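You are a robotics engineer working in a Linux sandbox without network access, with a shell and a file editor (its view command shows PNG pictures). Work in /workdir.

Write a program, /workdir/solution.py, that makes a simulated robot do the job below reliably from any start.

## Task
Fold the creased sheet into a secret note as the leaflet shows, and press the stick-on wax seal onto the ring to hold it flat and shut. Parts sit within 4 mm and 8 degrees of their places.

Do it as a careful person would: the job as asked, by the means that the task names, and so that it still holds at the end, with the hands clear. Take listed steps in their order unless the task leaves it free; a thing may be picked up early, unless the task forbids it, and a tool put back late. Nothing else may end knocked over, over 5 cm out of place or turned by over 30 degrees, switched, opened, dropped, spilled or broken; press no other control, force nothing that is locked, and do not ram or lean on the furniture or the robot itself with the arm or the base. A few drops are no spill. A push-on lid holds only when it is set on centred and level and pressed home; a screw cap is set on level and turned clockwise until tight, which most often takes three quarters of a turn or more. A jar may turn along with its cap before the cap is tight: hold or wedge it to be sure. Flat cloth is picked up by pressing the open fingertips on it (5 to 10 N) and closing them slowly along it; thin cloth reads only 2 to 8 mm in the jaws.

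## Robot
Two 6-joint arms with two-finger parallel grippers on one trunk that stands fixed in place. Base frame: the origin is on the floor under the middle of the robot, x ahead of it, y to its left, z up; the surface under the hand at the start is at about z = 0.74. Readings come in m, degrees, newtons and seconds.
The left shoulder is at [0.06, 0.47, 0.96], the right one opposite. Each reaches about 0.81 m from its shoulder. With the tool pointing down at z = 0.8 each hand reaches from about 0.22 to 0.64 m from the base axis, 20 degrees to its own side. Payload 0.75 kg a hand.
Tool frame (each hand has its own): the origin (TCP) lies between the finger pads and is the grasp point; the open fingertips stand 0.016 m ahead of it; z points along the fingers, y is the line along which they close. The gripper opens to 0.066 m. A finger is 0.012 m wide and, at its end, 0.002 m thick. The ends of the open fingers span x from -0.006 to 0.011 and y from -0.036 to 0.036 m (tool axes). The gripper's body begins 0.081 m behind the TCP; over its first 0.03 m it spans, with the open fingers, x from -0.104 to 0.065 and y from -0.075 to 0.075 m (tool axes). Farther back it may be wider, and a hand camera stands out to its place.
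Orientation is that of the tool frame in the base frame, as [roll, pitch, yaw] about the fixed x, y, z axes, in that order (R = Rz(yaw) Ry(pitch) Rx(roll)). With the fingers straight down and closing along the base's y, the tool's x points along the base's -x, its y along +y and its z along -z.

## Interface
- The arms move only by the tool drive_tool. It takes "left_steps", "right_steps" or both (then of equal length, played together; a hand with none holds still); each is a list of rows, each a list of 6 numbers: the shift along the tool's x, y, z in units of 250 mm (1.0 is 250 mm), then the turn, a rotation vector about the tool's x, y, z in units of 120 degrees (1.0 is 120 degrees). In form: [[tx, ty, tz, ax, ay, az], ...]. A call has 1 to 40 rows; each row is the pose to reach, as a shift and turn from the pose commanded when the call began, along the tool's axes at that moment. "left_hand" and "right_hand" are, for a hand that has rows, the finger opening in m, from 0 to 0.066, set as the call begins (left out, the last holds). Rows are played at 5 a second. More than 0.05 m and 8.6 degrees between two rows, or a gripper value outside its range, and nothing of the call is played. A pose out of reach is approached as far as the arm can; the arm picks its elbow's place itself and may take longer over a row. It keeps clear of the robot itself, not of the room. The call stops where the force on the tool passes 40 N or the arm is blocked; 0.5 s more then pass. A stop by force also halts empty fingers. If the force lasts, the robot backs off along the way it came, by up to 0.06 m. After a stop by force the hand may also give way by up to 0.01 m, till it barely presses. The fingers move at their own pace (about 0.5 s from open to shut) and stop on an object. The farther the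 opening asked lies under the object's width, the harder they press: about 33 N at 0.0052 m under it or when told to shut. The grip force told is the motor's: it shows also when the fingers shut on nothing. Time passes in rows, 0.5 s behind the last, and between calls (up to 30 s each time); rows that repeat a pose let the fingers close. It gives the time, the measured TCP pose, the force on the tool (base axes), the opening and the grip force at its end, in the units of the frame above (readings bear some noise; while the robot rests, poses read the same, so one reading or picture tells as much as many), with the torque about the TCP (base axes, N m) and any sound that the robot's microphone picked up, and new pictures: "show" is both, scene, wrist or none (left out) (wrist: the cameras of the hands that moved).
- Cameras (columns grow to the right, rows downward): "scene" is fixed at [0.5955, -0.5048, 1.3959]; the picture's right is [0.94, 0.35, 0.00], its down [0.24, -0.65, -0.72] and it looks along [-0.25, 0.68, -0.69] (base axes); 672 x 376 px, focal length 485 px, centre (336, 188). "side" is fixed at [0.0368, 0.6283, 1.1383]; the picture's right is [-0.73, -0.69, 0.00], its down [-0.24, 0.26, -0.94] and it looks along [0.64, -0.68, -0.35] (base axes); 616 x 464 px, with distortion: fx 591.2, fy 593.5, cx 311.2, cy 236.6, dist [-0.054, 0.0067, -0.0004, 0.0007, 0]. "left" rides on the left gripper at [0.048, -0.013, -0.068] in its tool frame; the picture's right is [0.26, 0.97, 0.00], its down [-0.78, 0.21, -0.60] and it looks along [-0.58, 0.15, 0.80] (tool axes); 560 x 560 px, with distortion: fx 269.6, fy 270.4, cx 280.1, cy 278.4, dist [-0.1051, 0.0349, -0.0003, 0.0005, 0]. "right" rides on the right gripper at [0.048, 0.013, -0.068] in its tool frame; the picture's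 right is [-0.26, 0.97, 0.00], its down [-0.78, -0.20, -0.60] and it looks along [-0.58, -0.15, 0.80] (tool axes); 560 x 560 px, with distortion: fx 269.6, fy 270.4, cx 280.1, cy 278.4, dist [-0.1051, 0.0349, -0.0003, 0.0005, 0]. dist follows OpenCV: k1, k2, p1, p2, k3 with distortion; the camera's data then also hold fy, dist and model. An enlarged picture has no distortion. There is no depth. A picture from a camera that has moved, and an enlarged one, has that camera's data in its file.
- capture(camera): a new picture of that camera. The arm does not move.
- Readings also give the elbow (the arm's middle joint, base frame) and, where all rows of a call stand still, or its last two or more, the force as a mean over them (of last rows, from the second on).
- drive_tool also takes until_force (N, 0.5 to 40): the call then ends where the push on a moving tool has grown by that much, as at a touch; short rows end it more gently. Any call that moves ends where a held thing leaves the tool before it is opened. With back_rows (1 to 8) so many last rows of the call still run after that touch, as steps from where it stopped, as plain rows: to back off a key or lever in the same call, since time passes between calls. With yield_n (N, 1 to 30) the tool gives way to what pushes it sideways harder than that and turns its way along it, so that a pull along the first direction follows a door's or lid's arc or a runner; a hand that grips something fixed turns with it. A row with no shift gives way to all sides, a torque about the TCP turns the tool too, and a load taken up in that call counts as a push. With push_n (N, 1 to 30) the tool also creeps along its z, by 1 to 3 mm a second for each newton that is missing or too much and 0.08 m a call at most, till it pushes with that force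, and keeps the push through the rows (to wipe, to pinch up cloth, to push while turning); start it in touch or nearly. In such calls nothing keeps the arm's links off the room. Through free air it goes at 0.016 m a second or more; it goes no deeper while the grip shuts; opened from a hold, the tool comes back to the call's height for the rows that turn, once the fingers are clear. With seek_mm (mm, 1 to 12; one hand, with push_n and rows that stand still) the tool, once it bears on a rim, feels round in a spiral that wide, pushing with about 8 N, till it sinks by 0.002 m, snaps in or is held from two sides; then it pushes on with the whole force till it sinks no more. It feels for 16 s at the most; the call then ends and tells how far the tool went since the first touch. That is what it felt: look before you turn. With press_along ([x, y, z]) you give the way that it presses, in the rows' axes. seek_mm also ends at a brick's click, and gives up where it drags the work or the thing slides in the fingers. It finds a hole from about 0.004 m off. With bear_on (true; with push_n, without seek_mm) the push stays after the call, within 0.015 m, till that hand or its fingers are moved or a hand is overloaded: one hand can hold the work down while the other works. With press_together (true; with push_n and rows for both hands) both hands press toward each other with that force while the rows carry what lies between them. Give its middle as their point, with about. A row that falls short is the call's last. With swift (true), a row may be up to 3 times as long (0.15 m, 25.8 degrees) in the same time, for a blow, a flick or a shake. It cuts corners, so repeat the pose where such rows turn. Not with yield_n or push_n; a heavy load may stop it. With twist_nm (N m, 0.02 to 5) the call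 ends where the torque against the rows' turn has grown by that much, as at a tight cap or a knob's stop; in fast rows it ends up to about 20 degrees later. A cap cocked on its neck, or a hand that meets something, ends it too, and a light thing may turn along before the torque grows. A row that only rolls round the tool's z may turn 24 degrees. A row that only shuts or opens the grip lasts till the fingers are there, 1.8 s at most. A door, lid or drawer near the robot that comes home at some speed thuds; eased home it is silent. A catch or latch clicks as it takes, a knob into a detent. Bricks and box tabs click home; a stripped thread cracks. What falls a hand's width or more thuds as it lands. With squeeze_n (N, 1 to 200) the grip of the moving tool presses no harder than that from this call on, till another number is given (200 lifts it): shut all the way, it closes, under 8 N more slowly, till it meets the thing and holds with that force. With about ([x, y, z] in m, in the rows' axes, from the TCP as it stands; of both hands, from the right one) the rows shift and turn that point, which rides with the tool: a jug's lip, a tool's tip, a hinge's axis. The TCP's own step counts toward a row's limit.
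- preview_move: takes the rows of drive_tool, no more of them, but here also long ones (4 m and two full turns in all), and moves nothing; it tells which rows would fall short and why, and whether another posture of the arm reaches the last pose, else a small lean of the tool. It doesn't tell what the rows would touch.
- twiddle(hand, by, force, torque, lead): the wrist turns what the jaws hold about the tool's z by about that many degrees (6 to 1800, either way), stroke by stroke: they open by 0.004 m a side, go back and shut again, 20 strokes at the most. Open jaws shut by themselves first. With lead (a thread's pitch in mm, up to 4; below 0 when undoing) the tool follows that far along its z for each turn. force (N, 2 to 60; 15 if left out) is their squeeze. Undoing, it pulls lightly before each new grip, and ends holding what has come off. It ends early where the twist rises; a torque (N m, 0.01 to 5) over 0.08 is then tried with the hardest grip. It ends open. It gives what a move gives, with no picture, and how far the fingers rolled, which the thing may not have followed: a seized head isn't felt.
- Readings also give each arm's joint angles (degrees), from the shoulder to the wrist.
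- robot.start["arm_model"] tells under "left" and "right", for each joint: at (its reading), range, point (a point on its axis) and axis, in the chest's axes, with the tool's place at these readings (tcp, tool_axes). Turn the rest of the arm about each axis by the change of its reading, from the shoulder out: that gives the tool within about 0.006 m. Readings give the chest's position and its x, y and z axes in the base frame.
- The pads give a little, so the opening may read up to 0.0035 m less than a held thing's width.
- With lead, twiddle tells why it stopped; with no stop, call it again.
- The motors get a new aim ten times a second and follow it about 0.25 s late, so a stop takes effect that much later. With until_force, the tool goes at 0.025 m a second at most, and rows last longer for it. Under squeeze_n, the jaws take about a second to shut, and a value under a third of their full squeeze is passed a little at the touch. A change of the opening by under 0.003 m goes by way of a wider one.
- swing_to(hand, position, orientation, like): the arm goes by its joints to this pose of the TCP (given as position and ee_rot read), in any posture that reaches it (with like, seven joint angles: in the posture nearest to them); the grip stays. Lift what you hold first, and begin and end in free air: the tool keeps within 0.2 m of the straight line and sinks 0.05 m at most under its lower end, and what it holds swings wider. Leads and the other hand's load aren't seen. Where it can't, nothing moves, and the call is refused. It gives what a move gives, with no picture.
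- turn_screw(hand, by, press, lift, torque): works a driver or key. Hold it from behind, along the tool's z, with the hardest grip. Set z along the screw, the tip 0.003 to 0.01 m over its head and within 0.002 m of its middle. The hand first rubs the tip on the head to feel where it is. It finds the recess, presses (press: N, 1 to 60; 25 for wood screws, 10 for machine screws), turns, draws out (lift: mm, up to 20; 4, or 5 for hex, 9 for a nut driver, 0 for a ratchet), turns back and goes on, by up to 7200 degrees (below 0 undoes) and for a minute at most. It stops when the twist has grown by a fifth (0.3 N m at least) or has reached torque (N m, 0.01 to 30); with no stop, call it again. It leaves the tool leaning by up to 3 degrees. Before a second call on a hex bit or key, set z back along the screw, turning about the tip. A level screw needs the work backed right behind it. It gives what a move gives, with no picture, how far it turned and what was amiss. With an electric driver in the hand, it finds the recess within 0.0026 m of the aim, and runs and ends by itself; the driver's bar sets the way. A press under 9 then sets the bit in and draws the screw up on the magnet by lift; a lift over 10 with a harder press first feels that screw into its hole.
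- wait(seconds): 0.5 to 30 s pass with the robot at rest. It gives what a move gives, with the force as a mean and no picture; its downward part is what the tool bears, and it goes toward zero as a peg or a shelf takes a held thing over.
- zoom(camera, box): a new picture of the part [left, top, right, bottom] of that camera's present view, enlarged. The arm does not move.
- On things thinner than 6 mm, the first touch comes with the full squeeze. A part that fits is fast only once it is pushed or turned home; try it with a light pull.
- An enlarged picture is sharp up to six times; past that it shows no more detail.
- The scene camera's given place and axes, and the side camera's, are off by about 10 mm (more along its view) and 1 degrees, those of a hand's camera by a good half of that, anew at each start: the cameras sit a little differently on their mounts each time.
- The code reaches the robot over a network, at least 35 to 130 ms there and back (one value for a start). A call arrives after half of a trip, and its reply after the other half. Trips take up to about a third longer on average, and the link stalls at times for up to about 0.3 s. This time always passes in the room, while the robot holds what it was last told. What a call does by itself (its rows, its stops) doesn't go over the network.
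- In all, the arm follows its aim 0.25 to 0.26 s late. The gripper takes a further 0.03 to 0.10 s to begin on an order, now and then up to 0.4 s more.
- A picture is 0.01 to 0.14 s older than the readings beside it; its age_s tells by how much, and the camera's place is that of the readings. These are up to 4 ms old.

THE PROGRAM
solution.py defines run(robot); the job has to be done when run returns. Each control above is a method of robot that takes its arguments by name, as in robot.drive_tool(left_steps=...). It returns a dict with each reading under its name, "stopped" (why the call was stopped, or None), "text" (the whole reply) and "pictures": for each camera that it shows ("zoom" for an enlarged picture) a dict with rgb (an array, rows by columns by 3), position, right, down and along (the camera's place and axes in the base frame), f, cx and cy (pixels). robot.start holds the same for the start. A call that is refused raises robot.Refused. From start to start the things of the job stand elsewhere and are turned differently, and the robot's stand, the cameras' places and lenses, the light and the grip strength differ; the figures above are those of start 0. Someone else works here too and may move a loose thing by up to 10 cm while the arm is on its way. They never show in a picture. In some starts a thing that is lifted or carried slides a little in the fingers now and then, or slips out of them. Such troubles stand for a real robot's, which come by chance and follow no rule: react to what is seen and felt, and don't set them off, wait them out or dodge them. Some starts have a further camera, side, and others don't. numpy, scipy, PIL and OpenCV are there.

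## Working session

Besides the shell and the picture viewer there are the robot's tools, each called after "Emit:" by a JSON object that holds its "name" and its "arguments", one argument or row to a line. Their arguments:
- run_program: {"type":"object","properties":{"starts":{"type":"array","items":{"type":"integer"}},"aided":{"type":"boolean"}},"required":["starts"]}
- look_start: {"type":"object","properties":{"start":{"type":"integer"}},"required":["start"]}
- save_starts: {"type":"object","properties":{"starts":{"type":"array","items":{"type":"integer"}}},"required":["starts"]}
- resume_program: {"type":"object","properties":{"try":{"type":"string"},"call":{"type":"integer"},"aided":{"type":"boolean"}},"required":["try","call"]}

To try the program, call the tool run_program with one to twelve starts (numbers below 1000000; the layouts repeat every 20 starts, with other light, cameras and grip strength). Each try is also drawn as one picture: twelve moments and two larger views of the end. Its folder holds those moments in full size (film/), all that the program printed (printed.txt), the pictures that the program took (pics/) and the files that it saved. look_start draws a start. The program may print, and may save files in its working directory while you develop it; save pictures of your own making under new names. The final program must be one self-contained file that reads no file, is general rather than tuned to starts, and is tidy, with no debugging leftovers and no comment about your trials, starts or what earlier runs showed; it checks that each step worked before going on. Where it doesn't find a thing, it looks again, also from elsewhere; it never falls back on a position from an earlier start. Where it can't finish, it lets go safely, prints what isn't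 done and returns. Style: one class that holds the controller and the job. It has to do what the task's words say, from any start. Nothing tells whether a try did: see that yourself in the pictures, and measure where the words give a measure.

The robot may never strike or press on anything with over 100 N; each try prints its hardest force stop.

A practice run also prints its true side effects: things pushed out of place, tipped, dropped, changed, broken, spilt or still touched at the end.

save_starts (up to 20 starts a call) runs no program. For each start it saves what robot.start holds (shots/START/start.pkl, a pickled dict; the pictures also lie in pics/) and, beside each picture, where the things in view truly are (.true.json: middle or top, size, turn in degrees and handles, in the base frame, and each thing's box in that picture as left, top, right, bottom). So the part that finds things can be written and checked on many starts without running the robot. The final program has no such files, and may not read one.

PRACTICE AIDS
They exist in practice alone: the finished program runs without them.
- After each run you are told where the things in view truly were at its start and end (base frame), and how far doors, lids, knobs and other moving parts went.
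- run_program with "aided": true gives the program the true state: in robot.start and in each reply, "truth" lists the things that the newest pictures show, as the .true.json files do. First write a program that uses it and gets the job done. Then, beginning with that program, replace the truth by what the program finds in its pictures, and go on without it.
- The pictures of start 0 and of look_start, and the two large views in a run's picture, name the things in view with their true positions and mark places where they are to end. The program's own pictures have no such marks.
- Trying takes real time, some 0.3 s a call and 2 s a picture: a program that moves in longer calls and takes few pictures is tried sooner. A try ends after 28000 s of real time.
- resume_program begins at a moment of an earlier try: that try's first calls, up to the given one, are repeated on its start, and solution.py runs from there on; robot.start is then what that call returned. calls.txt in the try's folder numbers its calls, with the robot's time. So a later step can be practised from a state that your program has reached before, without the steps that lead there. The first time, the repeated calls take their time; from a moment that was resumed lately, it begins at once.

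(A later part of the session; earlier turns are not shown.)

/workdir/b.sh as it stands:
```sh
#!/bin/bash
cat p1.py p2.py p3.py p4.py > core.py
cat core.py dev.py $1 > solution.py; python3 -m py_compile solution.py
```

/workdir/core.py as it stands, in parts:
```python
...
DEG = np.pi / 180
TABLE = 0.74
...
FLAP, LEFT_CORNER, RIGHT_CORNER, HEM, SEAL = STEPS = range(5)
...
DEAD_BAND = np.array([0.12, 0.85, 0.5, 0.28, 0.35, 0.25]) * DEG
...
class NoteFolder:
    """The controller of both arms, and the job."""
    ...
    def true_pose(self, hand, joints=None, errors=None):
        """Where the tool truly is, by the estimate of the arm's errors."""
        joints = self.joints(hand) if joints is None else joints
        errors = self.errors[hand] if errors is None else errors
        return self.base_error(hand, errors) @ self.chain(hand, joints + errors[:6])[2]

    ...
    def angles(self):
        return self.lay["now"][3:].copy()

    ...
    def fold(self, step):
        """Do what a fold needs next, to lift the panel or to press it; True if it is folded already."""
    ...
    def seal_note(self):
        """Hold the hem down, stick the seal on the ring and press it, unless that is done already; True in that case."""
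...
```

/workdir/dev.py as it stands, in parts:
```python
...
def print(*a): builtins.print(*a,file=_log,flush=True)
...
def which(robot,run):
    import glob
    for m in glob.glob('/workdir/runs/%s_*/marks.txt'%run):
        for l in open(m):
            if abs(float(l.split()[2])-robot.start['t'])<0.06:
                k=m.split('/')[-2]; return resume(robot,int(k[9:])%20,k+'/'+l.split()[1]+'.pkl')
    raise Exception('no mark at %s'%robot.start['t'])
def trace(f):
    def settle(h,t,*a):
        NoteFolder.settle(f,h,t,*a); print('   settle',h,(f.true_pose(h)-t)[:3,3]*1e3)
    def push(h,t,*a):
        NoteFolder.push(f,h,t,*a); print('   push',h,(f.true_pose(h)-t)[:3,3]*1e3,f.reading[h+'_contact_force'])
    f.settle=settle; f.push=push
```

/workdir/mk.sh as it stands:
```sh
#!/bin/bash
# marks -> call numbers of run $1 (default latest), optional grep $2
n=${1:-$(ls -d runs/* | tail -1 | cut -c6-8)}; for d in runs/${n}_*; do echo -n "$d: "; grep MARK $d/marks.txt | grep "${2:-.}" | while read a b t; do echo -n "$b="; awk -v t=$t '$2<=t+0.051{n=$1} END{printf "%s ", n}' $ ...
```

View /workdir/runs/045_start95/film.png

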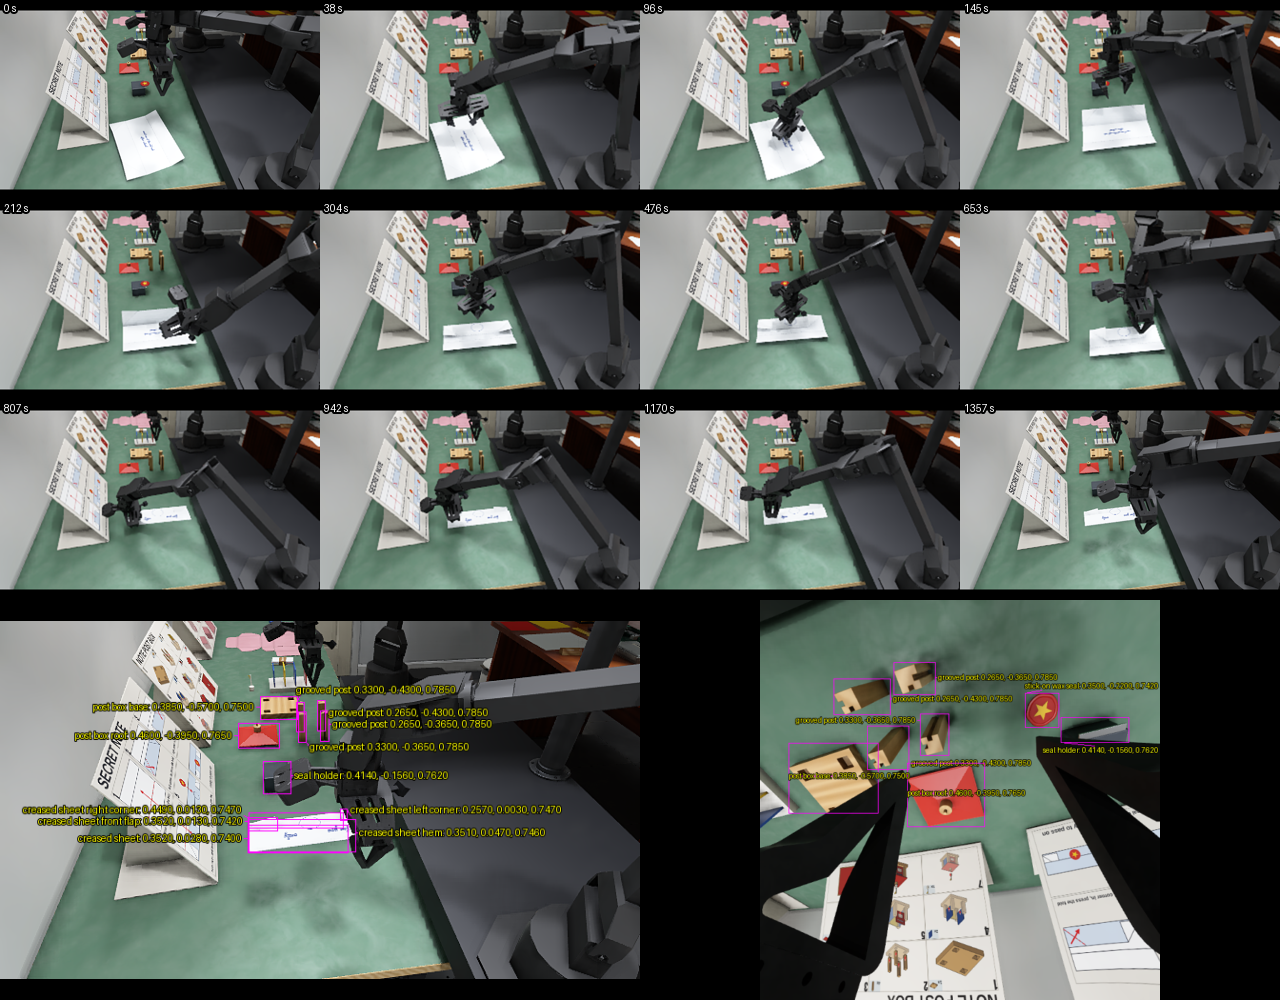

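```bash
cd /workdir && for d in runs/045_*; do echo "== $d"; grep '!!\|new lay\|not recog\|END' $d/log.txt | cut -c1-200 | head -14; done
```

```text
== runs/045_start80
END t973 | T 180 180 180 180 (357 18 4) | TS [0.359, 0.001, 0.744] 4.0 1 real 642
== runs/045_start83
  new lay, surprise 209 114/0 E [178. 179. 179. 180.] [353.  25.   1.] | T 180 180 180 180 (348 24 1)
END t863 | T 180 180 180 180 (348 24 1) | TS [0.348, 0.007, 0.744] 1.0 1 real 577
== runs/045_start84
  new lay, surprise 173 144/0 E [17. 14. 16. 18.] [ 411.   84. -117.] | T 18 16 16 20 (398 90 -115)
  new lay, surprise 133 151/1 E [18. 16. 15. 18.] [ 411.   81. -116.] | T 18 16 16 20 (398 90 -115)
  new lay, surprise 176 194/1 E [174. 109.  13.  20.] [362. 101.  -7.] | T 175 108 16 19 (355 103 -7)
  new lay, surprise 138 115/0 E [178. 179. 179. 180.] [344.  37.  -4.] | T 180 180 180 180 (338 37 -4)
END t960 | T 180 180 180 180 (338 37 -4) | TS [0.337, 0.021, 0.744] 1.0 0 real 659
== runs/045_start87
  not recognised 233/0
END t1062 | T 180 180 180 180 (414 -27 2) | TS [0.415, -0.046, 0.744] 2.0 2 real 710
== runs/045_start88
!! t351 confirm RuntimeError('the sheet has been moved') | T 180 85 16 20 (388 107 -5) []
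!! t384 confirm RuntimeError('the sheet has been moved') | T 180 85 16 20 (387 104 -4) []
  new lay, surprise 109 114/0 E [178. 179. 179. 180.] [343.  36.  -1.] | T 180 180 180 180 (342 33 -1)
END t948 | T 180 180 180 180 (342 33 -1) | TS [0.341, 0.016, 0.744] -1.0 2 real 622
== runs/045_start91
  new lay, surprise 63 59/0 E [174.  15.  14.  18.] [408.  34.  -1.] | T 175 16 16 19 (407 35 -2)
  new lay, surprise 173 136/2 E [173. 162. 109.  14.] [332.  93.   0.] | T 174 162 108 19 (332 91 0)
END t968 | T 180 180 180 180 (342 20 3) | TS [0.343, 0.003, 0.744] 2.0 2 real 672
== runs/045_start92
  new lay, surprise 133 161/10 E [130.  15.  18.  19.] [396.  67.  -1.] | T 129 16 16 19 (394 75 -1)
  new lay, surprise 140 115/0 E [178. 179. 179. 180.] [371.  25.   2.] | T 180 180 180 180 (371 30 3)
END t938 | T 180 180 180 180 (371 30 3) | TS [0.37, 0.013, 0.744] 3.0 2 real 627
== runs/045_start95
  new lay, surprise 71 95/0 E [175.  14.  13.  19.] [360. 129.   0.] | T 175 16 16 19 (356 127 -1)
!! t743 bear RuntimeError('the left hand was stopped: stopped in row 14 (left hand): the force on the tool passed its limit at 40 N (the readings are from after the stop); the commanded pose is now th
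  new lay, surprise 4168 120/6 E [170. 162. 161. 170.] [328. 161.   1.] | T 177 162 162 170 (328 155 1)
!! t829 settle RuntimeError('the right hand does not get to its place') | T 180 180 180 180 (345 38 1) ['stops so far: 1, the hardest at 40 N']
  new lay, surprise 138 119/7 E [173. 162. 162. 170.] [345.  45.   2.] | T 177 162 162 170 (344 39 2)
!! t902 settle RuntimeError('the right hand does not get to its place') | T 180 180 180 180 (340 44 2) ['stops so far: 1, the hardest at 40 N']
  new lay, surprise 127 119/7 E [173. 162. 162. 170.] [340.  50.   3.] | T 177 162 162 170 (338 45 2)
!! t1007 settle RuntimeError('the right hand does not get to its place') | T 180 180 180 180 (342 48 2) ['stops so far: 1, the hardest at 40 N']
  new lay, surprise 112 119/7 E [173. 162. 162. 170.] [343.  54.   3.] | T 177 162 162 170 (342 49 2)
!! t1135 settle RuntimeError('the right hand does not get to its place') | T 180 180 180 180 (355 21 3) ['stops so far: 1, the hardest at 40 N']
  new lay, surprise 128 118/8 E [173. 162. 162. 170.] [356.  27.   3.] | T 177 162 162 170 (354 22 3)
  new lay, surprise 71 103/8 E [179. 179. 179. 178.] [354.  29.   3.] | T 180 180 180 180 (353 25 3)
!! t1198 settle RuntimeError('the right hand does not get to its place') | T 180 180 180 180 (354 25 3) ['stops so far: 1, the hardest at 40 N']
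  new lay, surprise 65 118/8 E [173. 162. 162. 170.] [354.  31.   4.] | T 177 162 162 170 (353 26 3)
== runs/045_start96
  new lay, surprise 84 89/0 E [175.  15.  13.  19.] [347.   6.  -2.] | T 175 16 16 20 (346 12 -3)
  new lay, surprise 62 81/0 E [175.  85.  13.  18.] [366. -59.  -4.] | T 175 84 16 20 (366 -52 -4)
!! t494 bear RuntimeError('the left hand was stopped: out of reach') | T 180 180 16 20 (362 -52 -5) ["left hand out of reach, approached as far as the arm can: row 3 (row 3: the arm would meet the rob
  new lay, surprise 224 196/6 E [174. 163.  15.  22.] [361. -58.  -5.] | T 175 162 16 20 (362 -53 -5)
  new lay, surprise 1477 153/12 E [173. 166. 161.  96.] [333. -35.  -2.] | T 174 162 162 84 (351 -42 -2)
!! t925 settle RuntimeError('the left hand does not get to its place') | T 177 162 162 171 (326 -30 -1) []
  new lay, surprise 122 147/0 E [172. 166. 165. 170.] [324. -33.  -1.] | T 177 162 162 171 (326 -30 -1)
  new lay, surprise 62 102/6 E [178. 179. 179. 179.] [325. -32.  -1.] | T 180 180 180 180 (326 -28 -1)
  new lay, surprise 66 116/0 E [177. 179. 179. 180.] [324. -31.  -0.] | T 180 180 180 180 (327 -28 0)
END t1056 | T 180 180 180 180 (327 -28 0) | TS [0.325, -0.046, 0.744] 0.0 2 real 739
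== runs/045_start97
  new lay, surprise 70 86/5 E [179. 179. 179. 176.] [344.  43.   4.] | T 180 180 180 180 (352 40 4)
!! t857 set_seal RuntimeError('the right hand was stopped: stopped in row 1 (right hand): the force on the tool passed its limit at 40 N (the readings are from after the stop); the commanded pose is n
!! t904 settle RuntimeError('the left hand does not get to its place') | T 180 180 180 180 (354 42 4) ['stops so far: 1, the hardest at 40 N']
!! t926 settle RuntimeError('the left hand does not get to its place') | T 180 180 180 180 (354 42 4) ['stops so far: 1, the hardest at 40 N']
!! t947 settle RuntimeError('the left hand does not get to its place') | T 180 180 180 180 (354 42 4) ['stops so far: 1, the hardest at 40 N']
!! t968 settle RuntimeError('the left hand does not get to its place') | T 180 180 180 180 (354 42 4) ['stops so far: 1, the hardest at 40 N']
!! t990 settle RuntimeError('the left hand does not get to its place') | T 180 180 180 180 (354 42 4) ['stops so far: 1, the hardest at 40 N']
!! t1011 settle RuntimeError('the left hand does not get to its place') | T 180 180 180 180 (354 42 4) ['stops so far: 1, the hardest at 40 N']
!! t1032 settle RuntimeError('the left hand does not get to its place') | T 180 180 180 180 (354 42 4) ['stops so far: 1, the hardest at 40 N']
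!! t1053 settle RuntimeError('the left hand does not get to its place') | T 180 180 180 180 (354 42 4) ['stops so far: 1, the hardest at 40 N']
!! t1074 settle RuntimeError('the left hand does not get to its place') | T 180 180 180 180 (354 42 4) ['stops so far: 1, the hardest at 40 N']
END t1081 | T 180 180 180 180 (354 42 4) | TS [0.354, 0.024, 0.744] 4.0 2 real 712
== runs/045_start98
  not recognised 142/0
  new lay, surprise 108 111/0 E [178. 179. 179. 180.] [346.  45.   2.] | T 180 180 180 180 (349 39 2)
END t900 | T 180 180 180 180 (349 39 2) | TS [0.348, 0.021, 0.744] 1.0 2 real 598
== runs/045_start99
  new lay, surprise 98 114/0 E [178. 179. 179. 180.] [372.  27.  13.] | T 180 180 180 180 (369 22 12)
END t862 | T 180 180 180 180 (369 22 12) | TS [0.373, 0.004, 0.744] 13.0 2 real 585
```

```bash
cd /workdir && grep -v "  views\| locate\|calibrate" runs/045_start97/log.txt | cut -c1-330 | tail -42 | head -28; ls runs/045_start97; awk '$2>835 && $2<875' runs/045_start97/calls.txt | cut -c1-200
```

```text
t647 bring 3 margin 19.9 | T 180 180 162 20 (346 91 3)
  confirm left 154/0 sur 7 d [-1.8  1.6  0. ]
t666 fold 3 | T 180 180 162 84 (347 89 3)
  confirm right 96/7 sur 1 d [ 0.1 -0.   0. ]
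t709 bring 3 margin 20.0 | T 180 180 162 84 (347 88 3)
  confirm left 153/12 sur 5 d [0.4 0.6 0. ]
t747 fold 3 | T 180 180 162 171 (347 88 3)
  confirm left 91/0 sur 3 d [-0.1  0.  -0. ]
t791 drag [338.  34.   3.] | T 177 162 162 171 (348 35 4)
  confirm left 72/0 sur 8 d [-1.   0.1 -0.1]
t804 bring 4 margin 16.1 | T 180 180 180 180 (348 36 4)
  confirm right 143/7 sur 9 d [-0.8 -0.5 -0. ]
t811 find_seal [ 439.1 -164.4  -79.9] z785 holder [ 470.6 -158.8] | TS [0.443, -0.168, 0.787] -80.0 0 
t830 pick_seal [ 439.2 -164.3  -79.9] w 0.0444 | TS [0.445, -0.166, 0.804] -80.0 1 
  confirm right 104/8 sur 50 d [-1.4 -3.2 -0.4]
t837 check_grasp miss [-6.5 -4.1 29.5] ring [  1.4 -16.2] z 771.0 
  new lay, surprise 70 86/5 E [179. 179. 179. 176.] [344.  43.   4.] | T 180 180 180 180 (352 40 4)
  confirm right 86/5 sur 70 d [ 2.9 -1.8  0. ]
t839 check_grasp miss [-0.5  1.3  6.9] ring [  4.7 -18. ] z 748.4 
  confirm right 71/5 sur 16 d [-2.2 -1.2  0. ]
t856 check_grasp miss [-1.1 -0.5  1.1] ring [  3.7 -17.6] z 742.6 
!! t857 set_seal RuntimeError('the right hand was stopped: stopped in row 1 (right hand): the force on the tool passed its limit at 40 N (the readings are from after the stop); the commanded pose is now the measured o | T 180 180 180 180 (354 42 4) ['stops so far: 1, the hardest at 40 N', 'stopped in row 1 (right hand): the forc
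  confirm left 77/0 sur 4 d [-0.3  0.1 -0.1]
!! t904 settle RuntimeError('the left hand does not get to its place') | T 180 180 180 180 (354 42 4) ['stops so far: 1, the hardest at 40 N']
  confirm left 74/1 sur 3 d [-0.1  0.1 -0. ]
!! t926 settle RuntimeError('the left hand does not get to its place') | T 180 180 180 180 (354 42 4) ['stops so far: 1, the hardest at 40 N']
  confirm left 74/0 sur 2 d [-0.1  0.  -0. ]
!! t947 settle RuntimeError('the left hand does not get to its place') | T 180 180 180 180 (354 42 4) ['stops so far: 1, the hardest at 40 N']
calls.txt
f0_217.pkl
f0_79.pkl
f1_287.pkl
f1_375.pkl
f2_455.pkl
f2_541.pkl
f3_626.pkl
f3_689.pkl
film
film.png
log.txt
marks.txt
pics
printed.txt
rec_160.pkl
rec_18.pkl
rec_217.pkl
rec_287.pkl
rec_375.pkl
rec_455.pkl
rec_541.pkl
rec_626.pkl
rec_689.pkl
rec_770.pkl
rec_886.pkl
seal_1020.pkl
seal_1042.pkl
seal_1063.pkl
seal_770.pkl
seal_886.pkl
seal_914.pkl
seal_936.pkl
seal_957.pkl
seal_978.pkl
seal_999.pkl
solution.py
422 835.1 s drive_tool
423 836.0 s drive_tool
424 837.4 s drive_tool
425 837.4 s capture
426 839.4 s drive_tool
427 839.5 s capture
428 840.6 s drive_tool
429 841.5 s drive_tool
430 842.6 s drive_tool
431 843.5 s drive_tool
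432 844.5 s drive_tool
433 845.4 s drive_tool
434 846.4 s drive_tool
435 847.4 s drive_tool
436 848.3 s drive_tool
437 849.3 s drive_tool
438 850.2 s drive_tool
439 851.2 s drive_tool
440 852.1 s drive_tool
441 853.1 s drive_tool
442 854.1 s drive_tool
443 855.6 s drive_tool
444 855.6 s capture
445 856.6 s drive_tool
446 858.4 s drive_tool
447 859.2 s swing_to
448 863.9 s drive_tool
449 866.2 s drive_tool
450 868.0 s drive_tool
451 872.4 s drive_tool
```

```bash
cd /workdir && grep -v "  views\|calibrate" runs/045_start96/log.txt | cut -c1-260 | sed -n 14,90p
```

```text
  confirm right 145/0 sur 7 d [ 0.1 -0.5  0.4]
t182 turn_sheet [338.  18.   0.] -> [350. -14.  -0.] fold 0 | T 48 16 16 22 (356 8 -2)
t206 locate 192/0 E [49. 17. 16. 22.] [355.   2.  -1.] | T 48 16 16 22 (356 8 -2)
  confirm left 60/0 sur 11 d [-0.   0.4  0.2]
t222 drag [338.    2.   -1.4] | T 46 16 16 21 (347 12 -2)
t226 locate 159/0 E [47. 16. 16. 21.] [344.   6.  -1.] | T 46 16 16 21 (347 12 -2)
  confirm left 53/0 sur 1 d [-0.3  0.2  0. ]
t235 bring 0 margin 11.7 | T 46 16 16 20 (347 12 -2)
  confirm right 133/0 sur 4 d [-0.4 -0.9 -0.2]
t254 fold 0 | T 80 16 16 20 (347 12 -2)
t268 locate 179/0 E [80. 15. 15. 21.] [345.   7.  -1.] | T 80 16 16 20 (347 13 -2)
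  confirm left 63/0 sur 7 d [0.2 0.  0.1]
t283 bring 0 margin 11.6 | T 80 16 16 20 (347 13 -2)
  confirm right 47/21 sur -1 d [0. 0. 0.]
t320 fold 0 | T 175 16 16 20 (346 11 -2)
t334 locate 200/1 E [175.  15.  15.  22.] [344.   7.  -2.] | T 175 16 16 20 (346 12 -3)
  new lay, surprise 84 89/0 E [175.  15.  13.  19.] [347.   6.  -2.] | T 175 16 16 20 (346 12 -3)
  confirm left 89/0 sur 84 d [-3.1  1.1  0.1]
t353 drag [362.  -62.   -2.3] | T 175 16 16 20 (368 -54 -4)
t357 locate 146/4 E [174.  15.  13.  21.] [367. -60.  -4.] | T 175 16 16 20 (368 -54 -4)
  confirm left 80/0 sur 47 d [-1.9  0.9  0.2]
t368 drag [362.  -62.   -4.2] | T 175 16 16 20 (366 -51 -4)
t372 locate 150/4 E [174.  15.  13.  20.] [365. -58.  -4.] | T 175 16 16 20 (366 -51 -4)
  confirm right 64/1 sur 4 d [ 0.6 -0.3  0.2]
t386 bring 1 margin 1.0 | T 180 16 16 20 (366 -51 -4)
  confirm left 147/8 sur 7 d [0.6 0.4 0.1]
t406 fold 1 | T 180 84 16 20 (366 -52 -4)
t432 locate 213/3 E [174.  85.  13.  21.] [364. -58.  -4.] | T 175 84 16 20 (366 -52 -4)
  new lay, surprise 62 81/0 E [175.  85.  13.  18.] [366. -59.  -4.] | T 175 84 16 20 (366 -52 -4)
  confirm left 81/0 sur 62 d [-2.1  1.2  0.2]
t452 drag [362.  -62.   -4.2] | T 175 84 16 20 (364 -49 -4)
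t456 locate 147/4 E [174.  85.  13.  20.] [363. -55.  -4.] | T 175 84 16 20 (364 -49 -4)
  confirm right 66/0 sur 5 d [-0.2 -0.3  0. ]
t471 bring 1 margin 1.2 | T 180 84 16 20 (363 -51 -4)
  confirm left 93/7 sur 14 d [ 2.4  3.1 -0.1]
!! t494 bear RuntimeError('the left hand was stopped: out of reach') | T 180 180 16 20 (362 -52 -5) ["left hand out of reach, approached as far as the arm can: row 3 (row 3: the arm would meet the robot's body; short by 0.006 m and 1.0 degrees)"]
  new lay, surprise 224 196/6 E [174. 163.  15.  22.] [361. -58.  -5.] | T 175 162 16 20 (362 -53 -5)
t528 locate 196/6 E [174. 162.  15.  21.] [361. -58.  -5.] | T 175 162 16 20 (362 -53 -5)
t528 plan_turn left fold 3 skew -0 [360.8 -58.1  -4.6] -> [338. -62.   0.] 
  confirm left 146/1 sur 11 d [-0.2  0.   0.1]
t553 turn_sheet [314. -62.   0.] -> [338. -62.   0.] fold 3 | T 172 161 16 25 (334 -64 -2)
t565 locate 211/6 E [171. 162.  13.  26.] [334. -69.  -1.] | T 172 161 16 25 (334 -64 -2)
  confirm left 84/0 sur 45 d [-0.3  0.5  0. ]
t581 drag [314.  -62.   -1.4] | T 175 161 16 24 (318 -50 -2)
t585 locate 161/3 E [173. 162.  13.  25.] [317. -56.  -2.] | T 175 161 16 24 (318 -50 -2)
  confirm right 90/0 sur 15 d [-0.3 -0.   0.4]
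t601 bring 2 margin -2.3 | T 180 161 16 24 (317 -51 -2)
  confirm left 51/3 sur 7 d [2.3 2.8 0. ]
t623 fold 2 | T 180 161 84 21 (316 -53 -1)
t643 locate 193/6 E [174. 161.  84.  21.] [315. -59.  -1.] | T 174 161 84 21 (315 -54 -1)
  confirm left 74/1 sur 23 d [-0.5  0.5  0. ]
t662 drag [338.    2.   -1.3] | T 174 161 84 22 (333 10 0)
t666 locate 149/3 E [175. 161.  82.  21.] [333.   5.   0.] | T 174 161 84 22 (333 10 0)
  confirm right 115/8 sur 23 d [0.3 0.4 0.2]
t679 bring 2 margin 14.2 | T 180 161 84 22 (332 8 1)
  confirm left 84/1 sur 4 d [ 1.3  1.9 -0. ]
t718 fold 2 | T 180 161 162 22 (330 9 1)
t736 locate 181/8 E [174. 161. 162.  22.] [330.   4.   1.] | T 174 161 162 22 (330 8 1)
  confirm left 77/0 sur 11 d [-0.3  0.4  0. ]
t756 drag [350.  -46.    1.3] | T 174 161 162 22 (351 -40 -2)
t760 locate 158/0 E [174. 161. 162.  22.] [351. -45.  -2.] | T 174 161 162 22 (351 -40 -2)
  confirm right 108/0 sur 5 d [-0.2  0.1  0.1]
t775 bring 3 margin 15.7 | T 180 180 162 22 (351 -41 -2)
  confirm left 120/0 sur 5 d [1.7 0.7 0. ]
t800 fold 3 | T 180 180 162 84 (351 -41 -2)
  new lay, surprise 1477 153/12 E [173. 166. 161.  96.] [333. -35.  -2.] | T 174 162 162 84 (351 -42 -2)
t819 locate 153/12 E [171. 164. 163.  84.] [351. -46.  -2.] | T 174 162 162 84 (351 -42 -2)
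  confirm right 90/1 sur 9 d [-0.6  0.1  0.2]
t837 bring 3 margin 20.0 | T 180 180 162 84 (352 -42 -2)
  confirm left 165/14 sur 32 d [-0.7 -0.3  0. ]
t871 fold 3 | T 180 180 162 171 (352 -42 -1)
t890 locate 120/7 E [171. 165. 165. 170.] [351. -45.  -1.] | T 177 162 162 170 (352 -42 -1)
  confirm left 103/0 sur 10 d [-0.3  0.4 -0. ]
t908 drag [326.  -46.   -1.2] | T 177 162 162 171 (332 -34 -1)
t911 locate 157/0 E [171. 166. 165. 170.] [330. -37.  -1.] | T 177 162 162 171 (332 -34 -1)
  confirm left 89/2 sur 15 d [-1.3  1.8 -0. ]
!! t925 settle RuntimeError('the left hand does not get to its place') | T 177 162 162 171 (326 -30 -1) []
```

```bash
cd /workdir && for d in runs/044_* runs/045_*; do echo "$d $(grep check_grasp $d/log.txt | sed 's/check_grasp miss//; s/ring.*//' | tr -s ' ' | tr '\n' ' ' | cut -c1-170) | $(grep 'seal_note True' $d/log.txt | cut -c1-40)"; done; cat ex7.py; cat runs/045_start97/printed.txt; grep -n "Not done" runs/045_*/log.txt
```

```text
runs/044_start61 t884 [-1.5 -0.2 32.3]  t886 [-0.9 1.2 8. ]  t906 [-0.8 -0.9 -0. ]   | t976 seal_note True miss 1.3 | TS [0.334
runs/044_start62 t745 [-1.3 0.7 30.4]  t747 [0.8 0.5 7.1]  t760 [0.6 0.9 1. ]   | t821 seal_note True miss 2.0 | TS [0.357
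runs/044_start65 t800 [-1.6 -1.5 31.6]  t802 [-0.4 0.4 8.1]  t823 [-0.1 0.2 -1.2]   | t885 seal_note True miss 0.3 | TS [0.355
runs/044_start66 t824 [-2.5 -2.9 31. ]  t825 [ 0.8 -2.3 8.6]  t840 [-0.5 -0.7 0.3]   | t911 seal_note True miss 0.4 | TS [0.336
runs/044_start69 t772 [-0.4 1.1 31.1]  t774 [0.4 0.4 9. ]  t787 [0.3 0. 0. ]   | t858 seal_note True miss 0.8 | TS [0.423
runs/044_start70 t796 [-2.7 -2.9 29.7]  t797 [0.8 1.7 9.6]  t813 [0.4 0.4 1.1]   | t887 seal_note True miss 1.9 | TS [0.415
runs/044_start71 t1018 [-0.5 -1.9 30.9]  t1019 [-0.5 -0.6 5.8]  t1040 [ 0. -1.2 -0.7]   | t1109 seal_note True miss 1.3 | TS [0.34
runs/044_start73 t803 [ 0.2 -0. 30.2]  t805 [1. 2. 6.7]  t822 [-0.6 -0.1 -0. ]   | t893 seal_note True miss 0.7 | TS [0.335
runs/044_start74 t801 [-0.5 0.8 30.7]  t803 [0.5 0.9 7.2]  t817 [-0.3 -0.6 0.8]   | t887 seal_note True miss 0.3 | TS [0.353
runs/044_start76 t915 [-1.7 1.3 32.6]  t917 [-1.2 0.6 10. ]  t933 [ 0.6 0.9 -0.5]   | t996 seal_note True miss 1.3 | TS [0.328
runs/044_start78 t797 [-1.5 -2.3 29.6]  t799 [1.2 1.3 8.1]  t813 [-0.5 -1.9 -0.7]  t927 [ 1.2 0.8 34.5]  t929 [-0.4 -1.3 3.8]  t948 [ 0.4 -0.9 -1.1]  t1060 [-3.8 0.8 29.2]  t1062 [ 0.2 -0 | t1280 seal_note True miss 0.8 | TS [0.35
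runs/044_start79  | 
runs/045_start80 t878 [-1.5 -4.2 29. ]  t880 [0.5 0. 7.5]  t896 [0.6 0.5 1.2]   | t969 seal_note True miss 2.1 | TS [0.359
runs/045_start83 t773 [-2.1 -2.4 31.9]  t775 [-0.6 0.9 9.5]  t791 [0.1 0.8 0.5]   | t859 seal_note True miss 1.8 | TS [0.348
runs/045_start84 t867 [-4.4 -3.6 30. ]  t869 [ 0.3 -0.5 7.9]  t889 [ 0.4 1.4 -0.2]   | t956 seal_note True miss 2.0 | TS [0.337
runs/045_start87 t798 [-0.1 -2. 29.8]  t799 [-0.4 0.4 8.3]  t810 [1.3 1.6 0.9]  t811 [-0.1 -0.9 7.2]  t832 [1.4 1.7 0.5]  t833 [-0.4 0.7 6.4]  t847 [0.8 1.6 0.7]  t958 [-1.4 -0.6 30. ]  t | t1058 seal_note True miss 0.4 | TS [0.41
runs/045_start88 t863 [-3.5 -1.5 31.1]  t865 [-0.1 0. 6.9]  t875 [-0.3 0.3 0.1]   | t944 seal_note True miss 0.9 | TS [0.341
runs/045_start91 t885 [ 0.4 -0.4 31.6]  t886 [2. 2.2 9.7]  t905 [-0.2 0.8 -0.1]   | t964 seal_note True miss 1.0 | TS [0.343
runs/045_start92 t821 [-3.7 -3.1 29.2]  t823 [-1.5 3.2 9.1]  t839 [0.1 1.6 0. ]  t840 [-0.2 4.9 10.6]  t850 [-1.4 -0.6 0.1]  t851 [ 1.7 4.4 13.8]  t862 [-1.6 0.2 -0. ]   | t934 seal_note True miss 1.9 | TS [0.37,
runs/045_start95 t986 [-3.1 3.6 40. ]  t988 [ 6.8 5.9 20.7]  t1083 [-0.2 7.3 37.6]  t1085 [ 1.4 4. 14.3]  t1106 [-2.1 1.6 2.2]  t1107 [ 1.3 5.6 20.7]  t1128 [-1. 1.9 3.3]  t1129 [ 0.8 7.7 | 
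runs/045_start96 t976 [-1.9 -1.4 31.1]  t978 [0.5 2.1 7. ]  t993 [-0.8 0. -0.2]   | t1053 seal_note True miss 0.8 | TS [0.32
runs/045_start97 t837 [-6.5 -4.1 29.5]  t839 [-0.5 1.3 6.9]  t856 [-1.1 -0.5 1.1]   | 
runs/045_start98 t787 [-2.8 -1.6 29.2]  t789 [-0.1 0.9 5.9]  t804 [-1.6 -1.1 -0.7]  t806 [0.3 2.4 8.8]  t825 [-1. -0.1 -0.9]   | t895 seal_note True miss 1.2 | TS [0.348
runs/045_start99 t764 [-3.1 -1.6 31.6]  t766 [2.3 0.2 8.2]  t787 [ 0.4 -0.8 0.4]   | t857 seal_note True miss 0.5 | TS [0.373
def run(robot):
    try:
        f=which(robot,'037'); trace(f)
        f.persist(f.seal_note); f.leave(); print('END',f.tr(),f.ts())
    except Exception: print(traceback.format_exc()[-900:])
runs/045_start95/log.txt:152:Not done: seal (the left hand does not get to its place).
runs/045_start97/log.txt:113:Not done: seal (the left hand does not get to its place).
```

```bash
cd /workdir && ./mk.sh 045 | grep "95\|97\|88\|84\|91\|92"
```

```text
runs/045_start80: f0_83=39 f0_250=111 f1_328=151 f1_416=193 f2_510=241 f2_574=267 f3_659=310 f3_725=338 seal_813=380 seal_956=473 
runs/045_start83: f0_79=39 f0_189=91 f1_263=128 f1_327=159 f2_405=201 f2_487=243 f3_569=284 f3_633=313 seal_712=353 seal_846=441 
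runs/045_start84: f0_93=44 f0_199=88 f1_272=123 f1_339=155 f1_422=200 f2_501=242 f2_578=280 f3_656=320 f3_720=348 seal_799=386 seal_943=484 
runs/045_start87: f0_88=42 f0_200=86 f1_276=121 f1_350=159 f2_433=200 f2_501=230 f3_588=271 f3_648=294 seal_730=332 seal_903=452 seal_1045=547 
runs/045_start88: f0_82=39 f0_186=80 f1_262=117 f1_325=144 f1_366=161 f1_399=176 f2_474=214 f2_561=254 f3_645=292 f3_714=323 seal_802=365 seal_930=441 
runs/045_start91: f0_83=40 f0_231=103 f1_307=143 f1_368=168 f2_444=205 f2_524=243 f2_602=282 f3_676=318 f3_745=350 seal_826=392 seal_952=476 
runs/045_start92: f0_88=44 f0_193=90 f0_271=133 f1_340=167 f1_401=194 f2_478=233 f2_542=261 f3_618=295 f3_679=320 seal_756=354 seal_922=476 
runs/045_start95: f0_83=39 f0_216=94 f1_296=135 f1_377=174 f2_464=221 f2_550=261 f3_633=301 f3_702=332 seal_772=363 seal_860=408 seal_933=448 seal_1043=516 seal_1164=601 seal_1226=634 seal_1266=652 seal_1293=666 seal_1316=679 seal_1338=692 
runs/045_start97: f0_79=40 f0_217=102 f1_287=139 f1_375=179 f2_455=219 f2_541=266 f3_626=312 f3_689=339 seal_770=379 seal_886=458 seal_914=472 seal_936=485 seal_957=498 seal_978=511 seal_999=524 seal_1020=536 seal_1042=550 seal_1063=563 
runs/045_start98: f0_83=40 f0_205=91 f1_276=125 f1_358=164 f2_437=202 f2_504=232 f3_588=276 f3_649=299 seal_731=337 seal_882=438 
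runs/045_start99: f0_82=39 f0_159=75 f1_232=111 f1_302=141 f2_384=182 f2_460=219 f3_545=264 f3_613=293 seal_693=328 seal_844=429 
```

```bash
cd /workdir && cat > ex9.py <<'E'
def run(robot):
    try:
        f=which(robot,'045')
        def play(h,a):
            try: NoteFolder.play(f,h,a)
            finally:
                F=np.array(f.reading[h+'_contact_force'])
                p=f.true_pose(h)
                if p[2,3]<TABLE+0.04: print('    play t%.1f'%f.reading['t'],h,len(a),'z %.1f'%(p[2,3]*1e3),'F',F,'%.0f'%np.linalg.norm(F),'lag+',(f.lag[h][1]+DEAD_BAND)/DEG*10,'lag-',(f.lag[h][-1]-DEAD_BAND)/DEG*10)
        f.play=play; trace(f)
        if f.angles()[HEM]<120*DEG: f.fold(HEM)
        else: f.seal_note()
    except Exception: print(traceback.format_exc()[-600:])
E
./b.sh ex9.py
```

```text
(no output)
```

Emit:
{"name": "resume_program", "arguments": {
  "try": "045_start97",
  "call": 379,
  "aided": true
}}

```text
start 97: the program ran to its end; ended at 885 s after 83 calls; force stops 0; side effects: wj note hem is still touched; picture: runs/046_start97/film.png
truly, at the start (base frame, m): creased sheet middle [0.383, 0.138, 0.74], turned 93.0 degrees; stick-on wax seal middle [0.443, -0.168, 0.787], turned -80.0 degrees; creased sheet hem middle [0.312, 0.135, 0.749], turned to 19.9 degrees (shut 180.0, open 0.0); creased sheet right corner middle [0.47, 0.26, 0.751], turned to -16.0 degrees (shut -180.0, open 0.0); creased sheet front flap middle [0.459, 0.142, 0.75], turned to 17.8 degrees (shut 180.0, open 0.0); seal holder middle [0.474, -0.163, 0.762], turned -80.0 degrees; creased sheet left corner middle [0.482, 0.026, 0.751], turned to -16.0 degrees (shut -180.0, open 0.0); grooved post middle [0.315, -0.415, 0.785], turned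 0.0 degrees; grooved post middle [0.38, -0.415, 0.785], turned 180.0 degrees
truly, at the end (base frame, m): creased sheet middle [0.347, 0.036, 0.74], turned 6.0 degrees; stick-on wax seal middle [0.348, 0.018, 0.744], turned 5.0 degrees; creased sheet right corner middle [0.444, 0.025, 0.741], turned to -179.8 degrees (shut -180.0, open 0.0); creased sheet hem middle [0.345, 0.055, 0.742], turned to 180.1 degrees (shut 180.0, open 0.0); creased sheet front flap middle [0.348, 0.021, 0.74], turned to 180.0 degrees (shut 180.0, open 0.0); creased sheet left corner middle [0.253, 0.006, 0.741], turned to -179.8 degrees (shut -180.0, open 0.0); grooved post middle [0.315, -0.415, 0.785], turned 0.0 degrees; grooved post middle [0.38, -0.415, 0.785], turned 180.0 degrees; seal holder middle [0.474, -0.163, 0.762], turned -80.0 degrees; grooved post middle [0.315, -0.48, 0.785], turned -90.0 degrees; grooved post middle [0.38, -0.48, 0.785], turned -90.0 degrees; leaflet middle [0.719, 0.061, 0.873], turned -74.0 degrees; post box roof middle [0.51, -0.445, 0.765], turned -90.0 degrees; post box base middle [0.435, -0.62, 0.75], turned -90.0 degrees
truly, parts that move: creased sheet hem turns from 180 (shut) to 0 (open) degrees: 19.9 at the start, 19.2 to 180.1 on the way, 180.1 at the end; creased sheet right corner turns from -180 (shut) to 0 (open) degrees: -16 at the start, -180.1 to -16 on the way, -179.8 at the end; creased sheet front flap turns from 180 (shut) to 0 (open) degrees: 17.8 at the start, 16.9 to 180.1 on the way, 180 at the end; creased sheet left corner turns from -180 (shut) to 0 (open) degrees: -16 at the start, -180.1 to -16 on the way, -179.8 at the end
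```

Emit:
{"name": "resume_program", "arguments": {
  "try": "045_start95",
  "call": 332,
  "aided": true
}}

```text
start 95: the program ran to its end; ended at 761 s after 29 calls; force stops 0; side effects: wj note is still touched; wj note flap is still touched; picture: runs/047_start95/film.png
truly, at the start (base frame, m): creased sheet middle [0.408, 0.175, 0.74], turned 105.0 degrees; stick-on wax seal middle [0.383, -0.158, 0.787], turned -88.0 degrees; seal holder middle [0.414, -0.157, 0.762], turned -88.0 degrees; creased sheet hem middle [0.338, 0.156, 0.749], turned to 19.9 degrees (shut 180.0, open 0.0); creased sheet front flap middle [0.481, 0.194, 0.75], turned to 17.8 degrees (shut 180.0, open 0.0); creased sheet right corner middle [0.467, 0.312, 0.751], turned to -16.0 degrees (shut -180.0, open 0.0); creased sheet left corner middle [0.527, 0.085, 0.751], turned to -16.0 degrees (shut -180.0, open 0.0); grooved post middle [0.33, -0.365, 0.785], turned -180.0 degrees; leaflet middle [0.662, -0.042, 0.873], turned -86.0 degrees; grooved post middle [0.265, -0.365, 0.785], turned 0.0 degrees; grooved post middle [0.33, -0.43, 0.785], turned -90.0 degrees; post box roof middle [0.46, -0.395, 0.765], turned -90.0 degrees
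truly, at the end (base frame, m): creased sheet middle [0.331, 0.16, 0.74], turned 0.0 degrees; stick-on wax seal middle [0.383, -0.158, 0.787], turned -88.0 degrees; creased sheet left corner middle [0.235, 0.14, 0.746], turned to -162.2 degrees (shut -180.0, open 0.0); creased sheet front flap middle [0.331, 0.145, 0.741], turned to 180.1 degrees (shut 180.0, open 0.0); creased sheet hem middle [0.331, 0.179, 0.746], turned to 171.2 degrees (shut 180.0, open 0.0); creased sheet right corner middle [0.427, 0.141, 0.746], turned to -162.2 degrees (shut -180.0, open 0.0); seal holder middle [0.414, -0.157, 0.762], turned -88.0 degrees; leaflet middle [0.662, -0.042, 0.873], turned -86.0 degrees
truly, parts that move: creased sheet hem turns from 180 (shut) to 0 (open) degrees: 19.9 at the start, 19.2 to 180.1 on the way, 171.2 at the end; creased sheet front flap turns from 180 (shut) to 0 (open) degrees: 17.8 at the start, 16.8 to 180.1 on the way, 180.1 at the end; creased sheet right corner turns from -180 (shut) to 0 (open) degrees: -16 at the start, -180.1 to -16 on the way, -162.2 at the end; creased sheet left corner turns from -180 (shut) to 0 (open) degrees: -16 at the start, -180.1 to -16 on the way, -162.2 at the end
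```

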